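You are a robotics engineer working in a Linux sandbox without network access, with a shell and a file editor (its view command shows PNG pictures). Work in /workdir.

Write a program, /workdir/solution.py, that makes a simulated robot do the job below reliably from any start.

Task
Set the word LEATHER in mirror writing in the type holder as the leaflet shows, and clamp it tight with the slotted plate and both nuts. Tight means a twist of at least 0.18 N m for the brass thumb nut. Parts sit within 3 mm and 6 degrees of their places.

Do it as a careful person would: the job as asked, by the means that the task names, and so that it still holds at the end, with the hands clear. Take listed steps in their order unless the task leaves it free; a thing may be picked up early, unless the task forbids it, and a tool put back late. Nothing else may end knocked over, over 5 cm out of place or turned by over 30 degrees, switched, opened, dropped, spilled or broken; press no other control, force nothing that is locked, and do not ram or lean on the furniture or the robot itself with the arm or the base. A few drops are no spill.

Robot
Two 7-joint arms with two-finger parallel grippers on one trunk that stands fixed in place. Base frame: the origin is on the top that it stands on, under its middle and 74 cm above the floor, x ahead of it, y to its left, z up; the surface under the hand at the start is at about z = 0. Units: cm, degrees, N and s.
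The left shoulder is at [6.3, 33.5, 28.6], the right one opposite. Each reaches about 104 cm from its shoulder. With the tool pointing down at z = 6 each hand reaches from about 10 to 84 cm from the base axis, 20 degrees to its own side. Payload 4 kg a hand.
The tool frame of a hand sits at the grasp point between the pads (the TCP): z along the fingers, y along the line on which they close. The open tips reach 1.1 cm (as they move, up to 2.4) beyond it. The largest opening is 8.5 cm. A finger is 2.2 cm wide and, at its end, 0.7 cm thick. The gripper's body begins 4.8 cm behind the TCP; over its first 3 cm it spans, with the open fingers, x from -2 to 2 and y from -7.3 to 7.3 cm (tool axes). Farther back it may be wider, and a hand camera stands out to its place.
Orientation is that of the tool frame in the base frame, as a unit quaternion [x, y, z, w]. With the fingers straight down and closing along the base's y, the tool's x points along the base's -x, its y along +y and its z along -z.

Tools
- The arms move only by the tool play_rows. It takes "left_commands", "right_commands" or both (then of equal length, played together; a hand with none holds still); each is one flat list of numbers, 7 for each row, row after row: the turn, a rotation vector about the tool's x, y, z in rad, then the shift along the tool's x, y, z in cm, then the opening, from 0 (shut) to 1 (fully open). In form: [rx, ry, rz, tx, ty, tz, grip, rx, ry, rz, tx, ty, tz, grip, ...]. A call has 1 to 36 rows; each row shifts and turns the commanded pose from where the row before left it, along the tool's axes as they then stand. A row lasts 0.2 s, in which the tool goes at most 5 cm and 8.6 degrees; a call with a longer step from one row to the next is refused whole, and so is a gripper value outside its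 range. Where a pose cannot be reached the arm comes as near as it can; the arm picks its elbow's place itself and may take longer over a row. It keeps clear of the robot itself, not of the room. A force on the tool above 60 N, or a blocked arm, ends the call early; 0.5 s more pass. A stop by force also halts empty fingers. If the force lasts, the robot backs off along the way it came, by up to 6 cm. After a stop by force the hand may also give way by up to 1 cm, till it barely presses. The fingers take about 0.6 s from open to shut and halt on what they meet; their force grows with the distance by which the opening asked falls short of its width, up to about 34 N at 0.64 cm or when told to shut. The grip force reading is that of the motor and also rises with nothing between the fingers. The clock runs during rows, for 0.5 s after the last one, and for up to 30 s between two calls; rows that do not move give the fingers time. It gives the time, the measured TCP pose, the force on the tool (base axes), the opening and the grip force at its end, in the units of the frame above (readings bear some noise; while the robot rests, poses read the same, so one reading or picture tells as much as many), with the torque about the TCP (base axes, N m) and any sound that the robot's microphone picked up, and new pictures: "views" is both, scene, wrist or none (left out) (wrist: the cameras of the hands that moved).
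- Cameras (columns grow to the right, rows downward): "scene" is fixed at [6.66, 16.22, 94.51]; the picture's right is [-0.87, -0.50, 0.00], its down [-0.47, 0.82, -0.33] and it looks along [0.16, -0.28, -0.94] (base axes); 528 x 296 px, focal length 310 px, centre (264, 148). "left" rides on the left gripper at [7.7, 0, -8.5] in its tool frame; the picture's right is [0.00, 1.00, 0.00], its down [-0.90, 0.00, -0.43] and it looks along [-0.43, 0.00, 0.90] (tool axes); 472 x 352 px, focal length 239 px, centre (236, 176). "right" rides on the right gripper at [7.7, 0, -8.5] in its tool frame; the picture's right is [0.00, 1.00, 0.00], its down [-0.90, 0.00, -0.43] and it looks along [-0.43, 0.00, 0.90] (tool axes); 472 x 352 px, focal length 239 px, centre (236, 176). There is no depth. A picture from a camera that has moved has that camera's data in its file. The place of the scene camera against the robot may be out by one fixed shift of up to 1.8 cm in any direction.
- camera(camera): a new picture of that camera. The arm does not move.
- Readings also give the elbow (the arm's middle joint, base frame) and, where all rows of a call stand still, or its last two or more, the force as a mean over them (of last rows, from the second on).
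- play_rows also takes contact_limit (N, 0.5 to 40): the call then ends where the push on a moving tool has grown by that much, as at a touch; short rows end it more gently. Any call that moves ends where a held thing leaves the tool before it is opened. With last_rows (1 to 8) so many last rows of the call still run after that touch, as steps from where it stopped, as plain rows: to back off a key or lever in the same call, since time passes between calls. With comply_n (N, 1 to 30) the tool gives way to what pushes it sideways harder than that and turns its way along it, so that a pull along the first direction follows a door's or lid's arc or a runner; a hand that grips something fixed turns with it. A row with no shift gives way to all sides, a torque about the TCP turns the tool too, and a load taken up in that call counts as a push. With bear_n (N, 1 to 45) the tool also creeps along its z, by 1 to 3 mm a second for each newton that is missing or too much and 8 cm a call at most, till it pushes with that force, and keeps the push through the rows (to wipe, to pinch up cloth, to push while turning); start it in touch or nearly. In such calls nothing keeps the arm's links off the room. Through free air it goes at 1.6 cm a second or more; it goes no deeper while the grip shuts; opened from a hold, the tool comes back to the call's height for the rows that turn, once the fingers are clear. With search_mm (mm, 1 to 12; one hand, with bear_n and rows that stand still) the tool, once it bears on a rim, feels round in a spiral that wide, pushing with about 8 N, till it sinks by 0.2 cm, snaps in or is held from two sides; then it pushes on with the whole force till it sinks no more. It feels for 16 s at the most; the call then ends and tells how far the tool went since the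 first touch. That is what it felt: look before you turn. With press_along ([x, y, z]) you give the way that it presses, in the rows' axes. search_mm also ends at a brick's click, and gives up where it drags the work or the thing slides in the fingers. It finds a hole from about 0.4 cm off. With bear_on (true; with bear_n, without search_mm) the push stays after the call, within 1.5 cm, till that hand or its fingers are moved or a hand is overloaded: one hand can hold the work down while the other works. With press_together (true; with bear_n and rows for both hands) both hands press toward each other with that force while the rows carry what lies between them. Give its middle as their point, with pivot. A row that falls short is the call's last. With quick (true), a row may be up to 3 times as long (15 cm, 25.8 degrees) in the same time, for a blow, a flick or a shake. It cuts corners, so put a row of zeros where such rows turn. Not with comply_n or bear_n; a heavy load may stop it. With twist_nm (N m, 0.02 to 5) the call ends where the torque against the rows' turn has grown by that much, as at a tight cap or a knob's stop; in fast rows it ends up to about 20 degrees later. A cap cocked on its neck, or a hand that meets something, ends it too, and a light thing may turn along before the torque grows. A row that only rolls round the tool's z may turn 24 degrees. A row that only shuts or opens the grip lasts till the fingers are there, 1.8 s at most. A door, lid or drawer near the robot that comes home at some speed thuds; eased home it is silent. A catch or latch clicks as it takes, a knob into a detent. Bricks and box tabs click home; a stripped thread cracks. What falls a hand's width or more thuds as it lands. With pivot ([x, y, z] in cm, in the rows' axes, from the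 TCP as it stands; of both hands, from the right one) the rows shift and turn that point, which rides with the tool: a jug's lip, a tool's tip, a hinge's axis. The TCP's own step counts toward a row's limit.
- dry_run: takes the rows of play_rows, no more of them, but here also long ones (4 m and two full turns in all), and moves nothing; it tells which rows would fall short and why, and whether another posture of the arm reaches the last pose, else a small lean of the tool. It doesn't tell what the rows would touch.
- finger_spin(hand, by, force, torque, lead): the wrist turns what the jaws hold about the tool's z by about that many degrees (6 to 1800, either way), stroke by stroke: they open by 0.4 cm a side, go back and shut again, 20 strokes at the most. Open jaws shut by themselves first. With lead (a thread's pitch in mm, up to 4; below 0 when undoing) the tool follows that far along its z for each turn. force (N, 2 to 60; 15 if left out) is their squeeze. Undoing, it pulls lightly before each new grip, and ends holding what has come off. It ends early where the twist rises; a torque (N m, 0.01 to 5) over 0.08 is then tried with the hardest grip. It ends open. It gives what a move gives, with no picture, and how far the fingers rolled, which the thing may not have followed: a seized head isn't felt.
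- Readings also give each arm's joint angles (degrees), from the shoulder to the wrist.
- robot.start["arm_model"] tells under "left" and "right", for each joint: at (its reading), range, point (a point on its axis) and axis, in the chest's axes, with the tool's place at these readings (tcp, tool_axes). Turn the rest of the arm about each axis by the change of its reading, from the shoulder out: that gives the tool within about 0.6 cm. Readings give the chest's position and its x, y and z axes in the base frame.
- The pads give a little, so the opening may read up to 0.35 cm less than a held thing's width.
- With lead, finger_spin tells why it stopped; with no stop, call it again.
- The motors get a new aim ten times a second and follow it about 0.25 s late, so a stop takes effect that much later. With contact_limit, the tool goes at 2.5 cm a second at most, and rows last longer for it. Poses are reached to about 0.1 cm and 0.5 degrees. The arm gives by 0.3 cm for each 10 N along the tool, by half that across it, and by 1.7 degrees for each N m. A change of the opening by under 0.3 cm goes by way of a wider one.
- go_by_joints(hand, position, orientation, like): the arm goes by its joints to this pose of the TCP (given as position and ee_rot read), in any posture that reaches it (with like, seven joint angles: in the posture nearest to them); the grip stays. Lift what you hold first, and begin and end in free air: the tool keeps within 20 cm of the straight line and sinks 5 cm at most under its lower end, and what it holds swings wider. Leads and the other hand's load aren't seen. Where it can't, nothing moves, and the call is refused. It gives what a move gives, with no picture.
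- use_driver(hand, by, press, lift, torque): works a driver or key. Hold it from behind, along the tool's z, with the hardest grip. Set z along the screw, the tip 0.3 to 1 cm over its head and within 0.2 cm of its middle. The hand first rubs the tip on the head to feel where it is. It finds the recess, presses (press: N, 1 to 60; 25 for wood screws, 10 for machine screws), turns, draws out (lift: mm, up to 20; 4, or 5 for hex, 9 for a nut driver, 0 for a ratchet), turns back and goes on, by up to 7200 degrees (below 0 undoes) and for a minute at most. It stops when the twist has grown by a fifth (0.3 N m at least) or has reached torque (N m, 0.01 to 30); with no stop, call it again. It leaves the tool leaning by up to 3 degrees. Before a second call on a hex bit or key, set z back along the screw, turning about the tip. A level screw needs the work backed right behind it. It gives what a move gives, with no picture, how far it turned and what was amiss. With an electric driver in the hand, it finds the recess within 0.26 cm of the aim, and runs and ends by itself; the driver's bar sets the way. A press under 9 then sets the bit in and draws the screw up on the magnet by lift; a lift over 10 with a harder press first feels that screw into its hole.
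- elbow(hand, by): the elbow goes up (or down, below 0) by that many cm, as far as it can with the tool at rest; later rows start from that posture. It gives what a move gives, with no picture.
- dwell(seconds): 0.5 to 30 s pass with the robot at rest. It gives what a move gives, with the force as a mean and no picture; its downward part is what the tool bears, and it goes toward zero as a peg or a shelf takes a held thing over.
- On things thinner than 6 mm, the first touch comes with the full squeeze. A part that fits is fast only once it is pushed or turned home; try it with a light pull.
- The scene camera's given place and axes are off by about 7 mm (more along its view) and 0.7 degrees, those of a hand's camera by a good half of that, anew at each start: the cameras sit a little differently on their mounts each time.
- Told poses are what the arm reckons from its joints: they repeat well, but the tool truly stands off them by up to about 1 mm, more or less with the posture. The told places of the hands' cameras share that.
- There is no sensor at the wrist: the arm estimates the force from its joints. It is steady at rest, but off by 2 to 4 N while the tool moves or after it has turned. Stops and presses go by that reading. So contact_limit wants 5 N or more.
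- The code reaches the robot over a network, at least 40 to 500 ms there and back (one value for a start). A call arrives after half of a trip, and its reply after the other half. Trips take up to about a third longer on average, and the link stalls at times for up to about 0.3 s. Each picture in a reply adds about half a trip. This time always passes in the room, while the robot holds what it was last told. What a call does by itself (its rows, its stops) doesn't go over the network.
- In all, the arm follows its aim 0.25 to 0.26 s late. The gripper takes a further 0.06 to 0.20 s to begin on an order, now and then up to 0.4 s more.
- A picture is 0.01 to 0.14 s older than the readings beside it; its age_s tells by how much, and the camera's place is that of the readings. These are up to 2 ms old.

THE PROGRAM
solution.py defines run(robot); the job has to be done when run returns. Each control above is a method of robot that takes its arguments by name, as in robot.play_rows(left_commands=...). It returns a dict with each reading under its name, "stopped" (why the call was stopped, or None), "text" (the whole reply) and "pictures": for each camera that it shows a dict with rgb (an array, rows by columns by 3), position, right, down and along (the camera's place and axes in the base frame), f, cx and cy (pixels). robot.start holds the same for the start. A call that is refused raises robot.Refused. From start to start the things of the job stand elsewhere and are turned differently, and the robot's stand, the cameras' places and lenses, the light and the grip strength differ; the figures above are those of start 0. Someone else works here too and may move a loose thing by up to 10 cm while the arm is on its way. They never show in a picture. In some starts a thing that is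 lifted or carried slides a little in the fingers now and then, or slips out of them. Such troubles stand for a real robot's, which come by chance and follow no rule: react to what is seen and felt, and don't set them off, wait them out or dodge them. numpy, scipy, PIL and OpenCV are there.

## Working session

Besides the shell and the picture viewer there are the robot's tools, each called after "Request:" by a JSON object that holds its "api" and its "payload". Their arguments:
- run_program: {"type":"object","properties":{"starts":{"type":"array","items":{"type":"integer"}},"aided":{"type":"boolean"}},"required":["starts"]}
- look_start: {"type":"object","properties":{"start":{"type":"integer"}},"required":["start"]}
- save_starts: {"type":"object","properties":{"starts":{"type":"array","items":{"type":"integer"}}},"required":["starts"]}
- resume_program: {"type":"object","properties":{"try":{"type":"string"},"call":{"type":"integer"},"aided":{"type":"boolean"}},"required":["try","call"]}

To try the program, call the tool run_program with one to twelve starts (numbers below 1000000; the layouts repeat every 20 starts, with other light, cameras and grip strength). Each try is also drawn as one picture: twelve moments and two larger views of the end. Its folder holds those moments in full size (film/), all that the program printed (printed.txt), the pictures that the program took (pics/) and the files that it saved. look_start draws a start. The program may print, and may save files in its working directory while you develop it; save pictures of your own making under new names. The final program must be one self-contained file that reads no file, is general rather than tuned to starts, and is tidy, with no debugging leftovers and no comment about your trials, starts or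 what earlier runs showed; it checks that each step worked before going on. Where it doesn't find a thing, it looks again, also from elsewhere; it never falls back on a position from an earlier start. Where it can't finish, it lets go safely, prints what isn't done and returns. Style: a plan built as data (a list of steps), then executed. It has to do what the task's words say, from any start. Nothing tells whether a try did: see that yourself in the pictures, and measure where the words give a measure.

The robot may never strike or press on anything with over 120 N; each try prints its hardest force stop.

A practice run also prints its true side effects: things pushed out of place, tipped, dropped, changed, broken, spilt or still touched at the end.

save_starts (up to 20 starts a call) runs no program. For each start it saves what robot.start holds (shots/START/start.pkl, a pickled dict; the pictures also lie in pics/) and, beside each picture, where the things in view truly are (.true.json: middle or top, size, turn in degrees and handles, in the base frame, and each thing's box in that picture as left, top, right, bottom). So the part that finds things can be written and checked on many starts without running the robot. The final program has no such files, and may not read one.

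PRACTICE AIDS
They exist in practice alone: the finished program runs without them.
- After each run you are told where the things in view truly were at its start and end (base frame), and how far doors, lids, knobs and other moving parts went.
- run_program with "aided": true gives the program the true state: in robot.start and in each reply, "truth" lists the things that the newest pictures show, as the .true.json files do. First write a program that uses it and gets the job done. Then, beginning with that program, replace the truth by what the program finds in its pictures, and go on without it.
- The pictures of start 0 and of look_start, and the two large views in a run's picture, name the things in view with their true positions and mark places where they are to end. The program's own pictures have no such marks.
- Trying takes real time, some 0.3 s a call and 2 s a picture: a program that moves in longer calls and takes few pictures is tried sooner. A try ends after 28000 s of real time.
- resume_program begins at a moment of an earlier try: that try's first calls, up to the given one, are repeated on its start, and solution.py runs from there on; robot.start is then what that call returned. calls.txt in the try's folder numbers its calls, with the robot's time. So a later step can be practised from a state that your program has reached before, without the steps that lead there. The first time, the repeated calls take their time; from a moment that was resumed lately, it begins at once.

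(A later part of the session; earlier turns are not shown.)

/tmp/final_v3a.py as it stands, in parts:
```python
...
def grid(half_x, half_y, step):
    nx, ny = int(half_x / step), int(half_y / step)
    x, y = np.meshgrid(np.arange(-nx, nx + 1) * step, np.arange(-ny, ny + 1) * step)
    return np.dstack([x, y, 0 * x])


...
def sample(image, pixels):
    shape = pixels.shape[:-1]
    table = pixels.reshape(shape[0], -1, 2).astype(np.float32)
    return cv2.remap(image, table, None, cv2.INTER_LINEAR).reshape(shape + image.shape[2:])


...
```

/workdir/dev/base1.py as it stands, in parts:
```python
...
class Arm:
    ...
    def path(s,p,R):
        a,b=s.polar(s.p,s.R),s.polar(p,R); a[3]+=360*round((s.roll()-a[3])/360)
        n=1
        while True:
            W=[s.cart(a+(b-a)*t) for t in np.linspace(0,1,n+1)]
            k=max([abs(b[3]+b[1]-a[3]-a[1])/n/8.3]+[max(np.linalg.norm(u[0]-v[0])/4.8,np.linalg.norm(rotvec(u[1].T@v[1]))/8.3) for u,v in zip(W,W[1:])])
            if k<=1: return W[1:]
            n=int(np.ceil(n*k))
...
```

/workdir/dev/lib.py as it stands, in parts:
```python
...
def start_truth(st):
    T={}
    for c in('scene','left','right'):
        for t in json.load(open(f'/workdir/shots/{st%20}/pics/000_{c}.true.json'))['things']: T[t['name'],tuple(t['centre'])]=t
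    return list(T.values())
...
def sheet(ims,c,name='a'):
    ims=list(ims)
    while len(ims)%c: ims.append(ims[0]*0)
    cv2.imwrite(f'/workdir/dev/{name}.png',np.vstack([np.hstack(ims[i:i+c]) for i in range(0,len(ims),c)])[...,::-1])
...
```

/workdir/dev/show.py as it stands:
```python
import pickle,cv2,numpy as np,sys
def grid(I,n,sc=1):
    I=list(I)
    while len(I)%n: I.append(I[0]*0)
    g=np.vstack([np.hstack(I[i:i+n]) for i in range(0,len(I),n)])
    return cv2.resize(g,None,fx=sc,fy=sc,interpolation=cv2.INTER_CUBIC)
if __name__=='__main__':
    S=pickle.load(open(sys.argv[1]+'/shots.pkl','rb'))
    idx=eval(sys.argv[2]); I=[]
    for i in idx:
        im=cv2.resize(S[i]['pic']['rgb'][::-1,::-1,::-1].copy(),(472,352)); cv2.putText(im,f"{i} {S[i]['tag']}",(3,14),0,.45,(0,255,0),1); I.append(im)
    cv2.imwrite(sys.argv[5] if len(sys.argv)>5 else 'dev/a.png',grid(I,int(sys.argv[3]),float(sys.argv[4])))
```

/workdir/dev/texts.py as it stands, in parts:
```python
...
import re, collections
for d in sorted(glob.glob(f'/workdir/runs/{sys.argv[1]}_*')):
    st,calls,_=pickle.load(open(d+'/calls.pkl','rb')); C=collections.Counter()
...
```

Request:
{"api": "run_program", "payload": {"starts": [162,163,164,166,169,171,172,173,177,178,167,168]}}

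```text
start 162: the program ran to its end; ended at 1909 s after 826 calls; force stops 0; side effects: none; picture: runs/017_start162/film.png
truly, at the start (base frame, cm): letter e type middle [38.9, -21.4, 1.4], turned -109.0 degrees; letter a type middle [33.8, -4.6, 1.4], turned -153.0 degrees; letter t type middle [43.6, -15.6, 1.4], turned -136.0 degrees; letter h type middle [36.3, 31.7, 1.4], turned 110.0 degrees; letter e type middle [31.4, -27.2, 1.4], turned 23.0 degrees; letter r type middle [34.0, 11.3, 1.4], turned 142.0 degrees; slotted plate middle [33.6, 22.4, 1.7], turned 0.0 degrees; brass thumb nut middle [30.4, -19.3, 0.6], turned -50.0 degrees; brass thumb nut middle [21.4, -6.5, 0.6], turned 132.0 degrees; letter v type middle [38.8, -4.9, 2.0], turned -90.0 degrees; leaflet middle [59.4, -1.6, 13.3], turned -92.0 degrees; letter m type middle [44.2, 1.7, 2.0], turned -90.0 degrees; type board middle [41.5, -0.5, 0.5], turned -90.0 degrees; white stiffener frame middle [34.0, 38.7, 1.5], turned 0.0 degrees; plate rest middle [33.6, 22.4, 0.7], turned -90.0 degrees; zip rest middle [34.0, 42.0, 0.7], turned -90.0 degrees
truly, at the end (base frame, cm): letter l type middle [30.0, -5.0, 3.0], turned -90.0 degrees; letter e type middle [30.0, -3.8, 3.0], turned -90.0 degrees; letter a type middle [30.0, -2.3, 3.0], turned -90.0 degrees; letter t type middle [30.0, -0.7, 3.0], turned -90.0 degrees; letter h type middle [30.0, 0.8, 3.0], turned -90.0 degrees; letter e type middle [30.0, 2.2, 3.0], turned -90.0 degrees; letter r type middle [30.0, 3.9, 3.0], turned -90.0 degrees; slotted plate middle [30.0, -0.5, 2.5], turned -90.0 degrees; brass thumb nut middle [30.0, 8.1, 3.3], turned 144.0 degrees; brass thumb nut middle [30.0, -9.1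, 3.3], turned 5.0 degrees
Trying to set the T type: the T slipped out of the fingers
Trying to set the T type: the T slipped out of the fingers
Trying to set the T type: the E slipped out of the fingers
Trying to set the T type: the T slipped out of the fingers
LEATHER is set and clamped.

start 163: the program ran to its end; ended at 698 s after 317 calls; force stops 0; side effects: none; picture: runs/017_start163/film.png
truly, at the start (base frame, cm): letter l type middle [28.3, -13.7, 1.4], turned 95.0 degrees; letter e type middle [23.1, -5.2, 1.4], turned 87.0 degrees; letter a type middle [49.1, -8.6, 1.4], turned -174.0 degrees; letter t type middle [37.1, 18.2, 1.4], turned -108.0 degrees; letter h type middle [48.9, 15.3, 1.4], turned -5.0 degrees; letter e type middle [33.7, 13.5, 1.4], turned -3.0 degrees; letter r type middle [18.0, 4.4, 1.4], turned 15.0 degrees; slotted plate middle [37.2, 25.8, 1.7], turned -16.0 degrees; brass thumb nut middle [30.6, -19.1, 0.6], turned -123.0 degrees; brass thumb nut middle [15.1, -7.3, 0.6], turned 121.0 degrees; letter v type middle [38.8, 0.1, 2.0], turned -90.0 degrees; letter m type middle [44.2, 6.7, 2.0], turned -90.0 degrees; leaflet middle [61.8, 2.1, 13.3], turned -90.0 degrees; plate rest middle [37.2, 25.8, 0.7], turned -106.0 degrees; type board middle [41.5, 4.5, 0.5], turned -90.0 degrees; white stiffener frame middle [34.0, 43.7, 1.5], turned 0.0 degrees
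truly, at the end (base frame, cm): letter l type middle [30.0, 0.0, 3.0], turned -90.0 degrees; letter e type middle [30.0, 1.2, 3.0], turned -90.0 degrees; letter a type middle [30.0, 2.7, 3.0], turned -90.0 degrees; letter t type middle [30.0, 4.3, 3.0], turned -90.0 degrees; letter h type middle [30.0, 5.8, 3.0], turned -90.0 degrees; letter e type middle [30.0, 7.2, 3.0], turned -90.0 degrees; letter r type middle [30.0, 8.7, 3.0], turned -91.0 degrees; slotted plate middle [34.8, 7.6, 0.3], turned -92.0 degrees; brass thumb nut middle [30.6, -19.1, 0.6], turned -123.0 degrees; brass thumb nut middle [15.1, -7.3, 0.6], turned 121.0 degrees
Trying to set the T type: the T is no longer where it was
Trying to lay on the slotted plate: the plate slipped out of the fingers
Trying to lay on the slotted plate: there is no way to take hold of the plate
Trying to lay on the slotted plate: there is no way to take hold of the plate
Trying to lay on the slotted plate: there is no way to take hold of the plate
Trying to lay on the slotted plate: there is no way to take hold of the plate
Trying to lay on the slotted plate: there is no way to take hold of the plate
Not done: lay on the slotted plate; start the right nut; start the left nut; tighten the left nut; tighten the right nut; try the left nut again; see that both nuts are down; proofread the clamped word

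start 164: the program ran to its end; ended at 1248 s after 471 calls; force stops 0; side effects: none; picture: runs/017_start164/film.png
truly, at the start (base frame, cm): letter l type middle [13.9, -6.8, 1.4], turned 80.0 degrees; letter e type middle [23.2, -2.3, 1.4], turned 20.0 degrees; letter a type middle [49.3, 2.6, 1.4], turned -163.0 degrees; letter t type middle [33.4, -29.0, 1.4], turned 13.0 degrees; letter h type middle [32.8, -23.1, 1.4], turned -6.0 degrees; letter e type middle [32.9, 8.0, 0.7], turned 16.0 degrees; letter r type middle [33.9, 24.1, 1.4], turned 12.0 degrees; slotted plate middle [36.7, 14.2, 1.7], turned 1.0 degrees; brass thumb nut middle [21.5, -7.9, 0.6], turned 6.0 degrees; brass thumb nut middle [48.2, -20.6, 0.6], turned 145.0 degrees; leaflet middle [62.1, -6.6, 13.3], turned -89.0 degrees; letter v type middle [38.8, -9.9, 2.0], turned -90.0 degrees; plate rest middle [36.7, 14.2, 0.7], turned -89.0 degrees; letter m type middle [44.2, -3.3, 2.0], turned -90.0 degrees; type board middle [41.5, -5.5, 0.5], turned -90.0 degrees; white stiffener frame middle [34.0, 33.7, 1.5], turned 0.0 degrees
truly, at the end (base frame, cm): letter l type middle [30.0, -10.0, 3.0], turned -90.0 degrees; letter e type middle [30.0, -8.8, 3.0], turned -90.0 degrees; letter a type middle [30.0, -7.3, 3.0], turned -90.0 degrees; letter t type middle [30.0, -5.7, 3.0], turned -90.0 degrees; letter h type middle [30.0, -4.2, 3.0], turned -90.0 degrees; letter e type middle [30.0, -2.7, 3.0], turned -90.0 degrees; letter r type middle [30.0, -1.3, 3.0], turned -90.0 degrees; slotted plate middle [30.0, -5.5, 2.5], turned -90.0 degrees; brass thumb nut middle [30.0, -14.1, 3.3], turned -110.0 degrees; brass thumb nut middle [30.0, 3.1, 3.3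], turned -22.0 degrees
Trying to set the T type: the E is no longer where it was
LEATHER is set and clamped.

start 166: the program ran to its end; ended at 1187 s after 427 calls; force stops 0; side effects: none; picture: runs/017_start166/film.png
truly, at the start (base frame, cm): letter l type middle [19.5, -8.4, 1.4], turned 170.0 degrees; letter e type middle [28.6, -25.1, 1.4], turned 87.0 degrees; letter a type middle [15.7, -1.9, 1.4], turned -151.0 degrees; letter t type middle [24.8, 28.0, 1.4], turned 167.0 degrees; letter h type middle [29.9, 5.5, 1.4], turned -106.0 degrees; letter e type middle [26.5, -18.7, 1.4], turned 166.0 degrees; letter r type middle [37.0, -26.5, 1.4], turned 103.0 degrees; slotted plate middle [21.9, 16.7, 1.7], turned 8.0 degrees; brass thumb nut middle [20.7, -21.3, 0.6], turned -50.0 degrees; brass thumb nut middle [36.4, -16.5, 0.6], turned 17.0 degrees; leaflet middle [54.4, -12.7, 13.3], turned -95.0 degrees; letter m type middle [39.2, 1.7, 2.0], turned -90.0 degrees; type board middle [36.5, -0.5, 0.5], turned -90.0 degrees; letter v type middle [33.8, -4.9, 2.0], turned -90.0 degrees
truly, at the end (base frame, cm): letter l type middle [25.0, -5.0, 3.0], turned -90.0 degrees; letter e type middle [25.0, 2.3, 3.0], turned -90.0 degrees; letter a type middle [25.0, -2.3, 3.0], turned -90.0 degrees; letter t type middle [25.0, -0.7, 3.0], turned -90.0 degrees; letter h type middle [25.0, 0.8, 3.0], turned -91.0 degrees; letter e type middle [25.0, -3.8, 3.0], turned -90.0 degrees; letter r type middle [25.0, 3.7, 3.0], turned -90.0 degrees; slotted plate middle [24.9, -0.5, 2.5], turned 90.0 degrees; brass thumb nut middle [25.0, 8.1, 3.3], turned 130.0 degrees; brass thumb nut middle [25.0, -9.1, 3.3], turned -9.0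 degrees
LEATHER is set and clamped.

start 169: the program ran to its end; ended at 1257 s after 407 calls; force stops 0; side effects: none; picture: runs/017_start169/film.png
truly, at the start (base frame, cm): letter l type middle [19.0, 7.4, 1.4], turned -83.0 degrees; letter e type middle [35.7, 18.2, 1.4], turned -146.0 degrees; letter a type middle [26.1, -15.0, 1.4], turned 77.0 degrees; letter t type middle [25.0, 11.6, 1.4], turned -125.0 degrees; letter h type middle [21.1, -0.9, 1.4], turned 80.0 degrees; letter e type middle [34.0, -20.3, 1.4], turned -90.0 degrees; letter r type middle [41.2, -17.3, 1.4], turned -86.0 degrees; slotted plate middle [27.4, 29.2, 1.7], turned 33.0 degrees; brass thumb nut middle [15.7, 12.9, 0.6], turned 117.0 degrees; brass thumb nut middle [37.0, -12.3, 0.6], turned -80.0 degrees; leaflet middle [60.1, 12.0, 13.3], turned -86.0 degrees; letter m type middle [44.2, 6.7, 2.0], turned -90.0 degrees; type board middle [41.5, 4.5, 0.5], turned -90.0 degrees; letter v type middle [38.8, 0.1, 2.0], turned -90.0 degrees; plate rest middle [27.4, 29.2, 0.7], turned -57.0 degrees; white stiffener frame middle [34.0, 43.7, 1.5], turned 0.0 degrees
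truly, at the end (base frame, cm): letter l type middle [30.0, 0.0, 3.0], turned -90.0 degrees; letter e type middle [30.0, 1.2, 3.0], turned -90.0 degrees; letter a type middle [30.0, 2.7, 3.0], turned -90.0 degrees; letter t type middle [30.0, 4.3, 3.0], turned -90.0 degrees; letter h type middle [30.0, 5.8, 3.0], turned 90.0 degrees; letter e type middle [30.0, 7.3, 3.0], turned -90.0 degrees; letter r type middle [30.0, 8.8, 3.0], turned -90.0 degrees; slotted plate middle [30.0, 4.5, 2.5], turned 90.0 degrees; brass thumb nut middle [30.0, 13.1, 3.3], turned 45.0 degrees; brass thumb nut middle [30.0, -4.1, 3.3], turned -100.0 degrees
LEATHER is set and clamped.

start 171: the program ran to its end; ended at 1222 s after 454 calls; force stops 0; side effects: none; picture: runs/017_start171/film.png
truly, at the start (base frame, cm): letter l type middle [39.9, 6.9, 2.0], turned -96.0 degrees; letter e type middle [17.5, -8.8, 1.4], turned 13.0 degrees; letter a type middle [23.5, 3.1, 1.4], turned 136.0 degrees; letter t type middle [35.9, -8.2, 1.4], turned 1.0 degrees; letter h type middle [20.9, -1.7, 1.4], turned 168.0 degrees; letter e type middle [41.0, -14.7, 1.4], turned -149.0 degrees; letter r type middle [42.0, -19.3, 1.4], turned -95.0 degrees; slotted plate middle [30.9, 29.1, 1.7], turned -19.0 degrees; brass thumb nut middle [26.1, -12.6, 0.6], turned 64.0 degrees; brass thumb nut middle [32.3, -13.9, 0.6], turned 1.0 degrees; leaflet middle [60.8, -0.4, 13.3], turned -88.0 degrees; letter m type middle [45.5, 8.3, 2.0], turned -96.0 degrees; letter v type middle [39.5, 2.2, 2.0], turned -96.0 degrees; type board middle [42.6, 6.3, 0.5], turned -96.0 degrees; plate rest middle [30.9, 29.1, 0.7], turned -109.0 degrees; white stiffener frame middle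 [34.0, 43.7, 1.5], turned 0.0 degrees
truly, at the end (base frame, cm): letter l type middle [30.0, 0.0, 3.0], turned -90.0 degrees; letter e type middle [30.0, 7.3, 3.0], turned -90.0 degrees; letter a type middle [30.0, 2.7, 3.0], turned -90.0 degrees; letter t type middle [30.0, 4.3, 3.0], turned -90.0 degrees; letter h type middle [30.0, 5.8, 3.0], turned -90.0 degrees; letter e type middle [30.0, 1.2, 3.0], turned -90.0 degrees; letter r type middle [30.0, 8.8, 3.0], turned -90.0 degrees; slotted plate middle [29.9, 4.6, 2.5], turned 90.0 degrees; brass thumb nut middle [30.0, -4.1, 3.3], turned 20.0 degrees; brass thumb nut middle [30.0, 13.1, 3.3], turned 5.0 degrees
Trying to start the right nut: the nut slipped out of the fingers
LEATHER is set and clamped.

start 172: the program ran to its end; ended at 1332 s after 508 calls; force stops 0; side effects: none; picture: runs/017_start172/film.png
truly, at the start (base frame, cm): letter l type middle [22.6, 18.9, 1.4], turned -176.0 degrees; letter e type middle [40.1, 32.1, 1.4], turned 150.0 degrees; letter a type middle [34.0, -0.1, 1.4], turned -102.0 degrees; letter t type middle [48.0, 15.0, 1.4], turned -112.0 degrees; letter h type middle [32.5, 16.4, 1.6], turned 121.0 degrees; letter e type middle [34.4, 6.2, 1.4], turned -56.0 degrees; letter r type middle [17.7, 6.7, 1.4], turned 91.0 degrees; slotted plate middle [35.8, 24.8, 1.7], turned -12.0 degrees; brass thumb nut middle [28.8, -20.9, 0.6], turned 86.0 degrees; brass thumb nut middle [14.2, -3.7, 0.6], turned 147.0 degrees; leaflet middle [61.5, 7.4, 13.3], turned -88.0 degrees; plate rest middle [35.8, 24.8, 0.7], turned -102.0 degrees; letter m type middle [44.2, 6.7, 2.0], turned -90.0 degrees; type board middle [41.5, 4.5, 0.5], turned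 -90.0 degrees; letter v type middle [38.8, 0.1, 2.0], turned -90.0 degrees; white stiffener frame middle [34.0, 43.7, 1.5], turned 0.0 degrees
truly, at the end (base frame, cm): letter l type middle [30.0, 0.0, 3.0], turned -90.0 degrees; letter e type middle [30.0, 7.3, 3.0], turned -90.0 degrees; letter a type middle [30.0, 2.7, 3.0], turned -90.0 degrees; letter t type middle [30.0, 4.3, 3.0], turned -90.0 degrees; letter h type middle [30.0, 5.8, 3.0], turned 90.0 degrees; letter e type middle [30.0, 1.2, 3.0], turned -90.0 degrees; letter r type middle [30.0, 8.8, 3.0], turned -90.0 degrees; slotted plate middle [30.0, 4.5, 2.5], turned -90.0 degrees; brass thumb nut middle [30.0, 13.1, 3.3], turned -83.0 degrees; brass thumb nut middle [30.0, -4.1, 3.3], turned 17.0 degrees
Trying to set the T type: the T slipped out of the fingers
LEATHER is set and clamped.

start 173: the program ran to its end; ended at 1454 s after 524 calls; force stops 0; side effects: none; picture: runs/017_start173/film.png
truly, at the start (base frame, cm): letter l type middle [34.0, -1.2, 1.4], turned 156.0 degrees; letter e type middle [46.8, 21.5, 1.4], turned 57.0 degrees; letter a type middle [22.8, -8.7, 1.4], turned 166.0 degrees; letter t type middle [32.4, 31.2, 1.4], turned 169.0 degrees; letter h type middle [27.0, -23.6, 1.4], turned -15.0 degrees; letter e type middle [38.1, -12.5, 1.4], turned -152.0 degrees; letter r type middle [22.9, 9.9, 1.4], turned 91.0 degrees; slotted plate middle [30.7, 21.9, 1.7], turned 4.0 degrees; brass thumb nut middle [23.4, -1.8, 0.6], turned -114.0 degrees; brass thumb nut middle [29.0, -13.9, 0.6], turned -176.0 degrees; letter m type middle [44.2, 6.7, 2.0], turned -90.0 degrees; type board middle [41.5, 4.5, 0.5], turned -90.0 degrees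; letter v type middle [38.8, 0.1, 2.0], turned -90.0 degrees; leaflet middle [60.1, -5.5, 13.3], turned -86.0 degrees; plate rest middle [30.7, 21.9, 0.7], turned -86.0 degrees; white stiffener frame middle [34.0, 43.7, 1.5], turned 0.0 degrees
truly, at the end (base frame, cm): letter e type middle [30.0, 7.3, 3.0], turned -90.0 degrees; letter a type middle [30.0, 2.8, 3.0], turned -90.0 degrees; letter t type middle [29.9, 4.3, 3.0], turned -90.0 degrees; letter h type middle [30.0, 5.8, 3.0], turned 90.0 degrees; letter r type middle [30.0, 8.8, 3.0], turned -90.0 degrees; slotted plate middle [30.0, 4.5, 2.5], turned 90.0 degrees; brass thumb nut middle [30.0, -4.1, 3.3], turned -169.0 degrees; brass thumb nut middle [30.0, 13.1, 3.3], turned -38.0 degrees
Trying to set the T type: the T slipped out of the fingers
Trying to start the left nut: the nut slipped out of the fingers
Trying to start the left nut: the nut slipped out of the fingers
LEATHER is set and clamped.

start 177: the program ran to its end; ended at 1342 s after 436 calls; force stops 0; side effects: none; picture: runs/017_start177/film.png
truly, at the start (base frame, cm): letter l type middle [13.1, -2.3, 1.4], turned 32.0 degrees; letter e type middle [32.6, 21.3, 1.4], turned 63.0 degrees; letter a type middle [20.5, -24.7, 1.4], turned -135.0 degrees; letter t type middle [7.6, 10.5, 1.4], turned -11.0 degrees; letter h type middle [40.2, -15.6, 1.4], turned -17.0 degrees; letter e type middle [28.2, 29.0, 1.4], turned 119.0 degrees; letter r type middle [33.3, -10.1, 1.4], turned -127.0 degrees; slotted plate middle [17.4, 22.3, 1.7], turned 9.0 degrees; brass thumb nut middle [30.2, -14.8, 0.6], turned 17.0 degrees; leaflet middle [50.9, 9.6, 13.3], turned -89.0 degrees; letter m type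 middle [34.2, 6.7, 2.0], turned -90.0 degrees; letter v type middle [28.8, 0.1, 2.0], turned -90.0 degrees; type board middle [31.5, 4.5, 0.5], turned -90.0 degrees
truly, at the end (base frame, cm): letter l type middle [20.0, 0.0, 3.0], turned -90.0 degrees; letter r type middle [20.0, 8.8, 3.0], turned -90.0 degrees; slotted plate middle [20.0, 4.6, 2.5], turned 90.0 degrees; brass thumb nut middle [20.0, 13.1, 3.3], turned -158.0 degrees; brass thumb nut middle [20.0, -4.1, 3.3], turned -7.0 degrees
LEATHER is set and clamped.

start 178: the program ran to its end; ended at 1381 s after 461 calls; force stops 0; side effects: none; picture: runs/017_start178/film.png
truly, at the start (base frame, cm): letter e type middle [18.1, 35.1, 1.4], turned -101.0 degrees; letter a type middle [33.8, -11.3, 1.4], turned -173.0 degrees; letter t type middle [22.0, -14.6, 1.4], turned 166.0 degrees; letter h type middle [26.1, -17.0, 1.4], turned 50.0 degrees; letter e type middle [29.6, -12.7, 1.4], turned 83.0 degrees; letter r type middle [6.6, 7.7, 1.4], turned -38.0 degrees; slotted plate middle [25.4, 23.4, 1.7], turned -17.0 degrees; brass thumb nut middle [34.6, -25.4, 0.6], turned -162.0 degrees; brass thumb nut middle [27.7, -26.7, 0.6], turned -112.0 degrees; leaflet middle [50.6, 5.6, 13.3], turned -89.0 degrees; letter m type middle [34.2, 6.7, 2.0], turned -90.0 degrees; type board middle [31.5, 4.5, 0.5], turned -90.0 degrees; letter v type middle [28.8, 0.1, 2.0], turned -90.0 degrees
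truly, at the end (base frame, cm): slotted plate middle [19.9, 4.6, 2.5], turned 90.0 degrees; brass thumb nut middle [20.0, 13.1, 3.3], turned 164.0 degrees
LEATHER is set and clamped.

start 167: the program ran to its end; ended at 1637 s after 632 calls; force stops 0; side effects: none; picture: runs/017_start167/film.png
truly, at the start (base frame, cm): letter l type middle [29.0, -16.5, 1.4], turned -132.0 degrees; letter e type middle [37.3, 30.7, 1.4], turned -138.0 degrees; letter a type middle [12.8, 1.7, 1.4], turned -11.0 degrees; letter t type middle [27.7, -11.8, 1.4], turned -40.0 degrees; letter h type middle [37.4, -11.8, 1.4], turned -54.0 degrees; letter e type middle [38.5, 17.8, 1.4], turned 9.0 degrees; letter r type middle [11.9, 7.4, 1.4], turned 90.0 degrees; slotted plate middle [25.6, 21.3, 1.7], turned -10.0 degrees; leaflet middle [50.9, 4.5, 13.3], turned -90.0 degrees; letter m type middle [34.2, 6.7, 2.0], turned -90.0 degrees; type board middle [31.5, 4.5, 0.5], turned -90.0 degrees; letter v type middle [28.8, 0.1, 2.0], turned -90.0 degrees; plate rest middle [25.6, 21.3, 0.7], turned -100.0 degrees
truly, at the end (base frame, cm): slotted plate middle [19.9, 4.5, 2.5], turned 90.0 degrees; brass thumb nut middle [20.0, 13.1, 3.3], turned -45.0 degrees
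Trying to set the E type: the E slipped out of the fingers
Trying to set the E type: the nut is no longer where it was
Trying to set the E type: the nut slipped out of the fingers
Trying to lay on the slotted plate: the plate slipped out of the fingers
Trying to lay on the slotted plate: the plate slipped out of the fingers
LEATHER is set and clamped.

start 168: the program ran to its end; ended at 1213 s after 442 calls; force stops 0; side effects: none; picture: runs/017_start168/film.png
truly, at the start (base frame, cm): letter l type middle [34.2, 6.0, 1.4], turned 101.0 degrees; letter e type middle [25.9, 19.5, 1.4], turned 53.0 degrees; letter a type middle [48.1, -9.6, 1.4], turned -145.0 degrees; letter t type middle [40.3, -23.1, 1.4], turned 36.0 degrees; letter h type middle [18.5, -13.1, 1.4], turned -147.0 degrees; letter e type middle [28.7, -12.9, 1.4], turned -88.0 degrees; letter r type middle [24.5, -15.4, 1.4], turned 100.0 degrees; slotted plate middle [36.4, 24.8, 1.7], turned 3.0 degrees; brass thumb nut middle [46.2, -21.1, 0.6], turned -26.0 degrees; brass thumb nut middle [38.9, -10.3, 0.6], turned -149.0 degrees; leaflet middle [60.9, 4.5, 13.3], turned -90.0 degrees; letter m type middle [44.2, 6.7, 2.0], turned -90.0 degrees; type board middle [41.5, 4.5, 0.5], turned -90.0 degrees; letter v type middle [38.8, 0.1, 2.0], turned -90.0 degrees; plate rest middle [36.4, 24.8, 0.7], turned -87.0 degrees
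truly, at the end (base frame, cm): letter l type middle [30.0, 0.0, 3.0], turned -90.0 degrees; letter e type middle [30.0, 7.4, 3.0], turned -90.0 degrees; letter a type middle [30.0, 2.8, 3.0], turned -90.0 degrees; letter t type middle [30.0, 4.3, 3.0], turned -90.0 degrees; letter h type middle [30.0, 5.8, 3.0], turned 90.0 degrees; letter e type middle [30.0, 1.3, 3.0], turned -90.0 degrees; letter r type middle [30.0, 8.8, 3.0], turned -90.0 degrees; slotted plate middle [30.0, 4.4, 2.5], turned -90.0 degrees; brass thumb nut middle [30.0, 13.1, 3.3], turned 171.0 degrees; brass thumb nut middle [30.0, -4.1, 3.3], turned -22.0 degrees
LEATHER is set and clamped.
```

```bash
cd /workdir; ls runs/017_start163 runs/017_start163/pics | tail -30; tail -5 runs/017_start163/calls.txt | cut -c1-250
```

```text
332_left.json
332_left.png
334_left.json
334_left.png
336_left.json
336_left.png
338_left.json
338_left.png
340_left.json
340_left.png
342_left.json
342_left.png
344_left.json
344_left.png
346_left.json
346_left.png
348_left.json
348_left.png
351_left.json
351_left.png
353_left.json
353_left.png
355_left.json
355_left.png
357_left.json
357_left.png
359_left.json
359_left.png
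361_left.json
361_left.png
313 686.1 s go_by_joints
314 687.3 s play_rows
315 689.6 s go_by_joints
316 690.8 s play_rows
317 697.8 s go_by_joints
```

View /workdir/runs/017_start163/film.png

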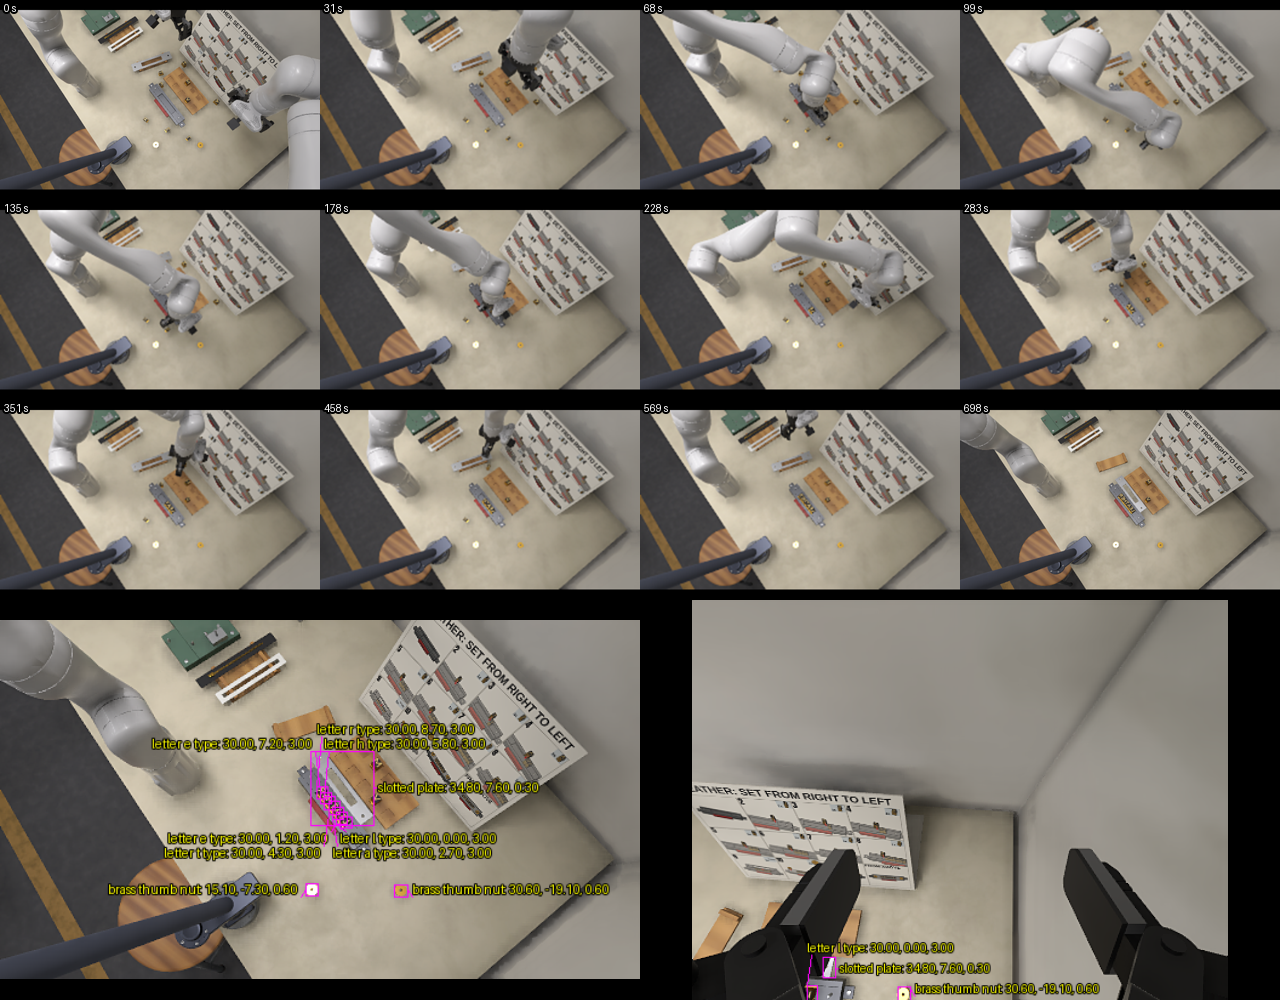

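```bash
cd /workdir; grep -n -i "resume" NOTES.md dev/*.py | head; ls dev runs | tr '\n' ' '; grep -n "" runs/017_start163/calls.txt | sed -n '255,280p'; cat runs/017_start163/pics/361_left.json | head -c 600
```

```text
dev: a.png b.png base0.py base1.py build.sh c.png cal004.pkl cal007.pkl calib.py calls.py cams007.pkl exp1.py fake.py fallen.py glyphs.pkl lay.py lib.py m0.png m1.png met.py mont.py nuts.py pics.py plates.py show.py slides.py slips.py spins.py t1.py t10.py t11.py t12.py t13.py t14.py t15.py t16.py t17.py t18.py t19.py t2.py t20.py t21.py t22.py t23.py t24.py t25.py t3.py t30.py t4.py t5.py t6.py t7.py t8.py t9.py texts.py  runs: 002_start1 003_start16 004_start16 005_start16 006_start0 006_start4 006_start7 007_start20 007_start21 007_start22 007_start24 007_start26 007_start27 007_start31 007_start32 007_start35 007_start37 007_start38 007_start39 008_start0 008_start1 008_start10 008_start9 009_start0 009_start1 009_start10 009_start9 010_start10 011_start10 012_start100 012_start101 012_start102 012_start104 012_start110 012_start112 014_start18 015_start122 015_start123 015_start124 015_start126 015_start127 015_start128 015_start129 015_start131 015_start132 015_start133 015_start137 015_start138 016_start140 016_start141 016_start145 016_start147 016_start148 016_start150 016_start154 016_start155 016_start156 016_start157 016_start158 016_start159 017_start162 017_start163 017_start164 017_start166 017_start167 017_start168 017_start169 017_start171 017_start172 017_start173 017_start177 017_start178 255:255 563.9 s play_rows
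256:256 568.7 s go_by_joints
257:257 569.8 s play_rows
258:258 572.0 s go_by_joints
259:259 573.1 s play_rows
260:260 575.1 s go_by_joints
261:261 576.3 s play_rows
262:262 578.8 s go_by_joints
263:263 579.9 s play_rows
264:264 584.9 s play_rows
265:265 589.5 s go_by_joints
266:266 591.0 s play_rows
267:267 592.1 s play_rows
268:268 595.2 s play_rows
269:269 597.2 s play_rows
270:270 598.4 s play_rows
271:271 600.6 s play_rows
272:272 602.2 s play_rows
273:273 605.1 s go_by_joints
274:274 606.6 s play_rows
275:275 608.4 s play_rows
276:276 610.9 s go_by_joints
277:277 613.2 s play_rows
278:278 614.4 s play_rows
279:279 616.5 s go_by_joints
280:280 617.6 s play_rows
{"position": [35.98, -3.93, 24.85], "right": [-0.9945, -0.1043, -0.0007], "down": [-0.0945, 0.898, 0.4297], "along": [-0.0442, 0.4274, -0.903], "f": 239.0, "cx": 236.0, "cy": 176.0, "age_s": 0.037}
```

```bash
cd /workdir/dev; cat > ends.py <<'EOF'
from lib import *
import os
ims=[]
for d in sorted(glob.glob(f'/workdir/runs/{sys.argv[1]}_*')):
    f=sorted(glob.glob(d+'/pics/*.png'),key=lambda f:int(os.path.basename(f).split('_')[0]))[-1]
    j=json.load(open(f[:-3]+'json')); im=cv2.imread(f)[...,::-1].astype(np.float32)
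    st=int(d.split('start')[-1]); b=[t for t in start_truth(st) if t['name']=='type board'][0]['centre']
    H=np.array([round((b[0]-11.5)/5)*5,round((b[1]+.5)/5)*5-.5,4.4])
    g=grid(12,3.6,.04); P=H+np.dstack([-g[...,1],-g[...,0],g[...,2]])-j['position']
    px=np.dstack([P@j['right'],P@j['down']])/(P@j['along'])[...,None]*j['f']+(j['cx'],j['cy'])
    o=sample(im,px).astype(np.uint8).copy(); cv2.putText(o,str(st),(3,14),0,.5,(255,0,255),1); ims.append(o)
sheet(ims,2)
EOF
python ends.py 017
```

```text
(no output)
```

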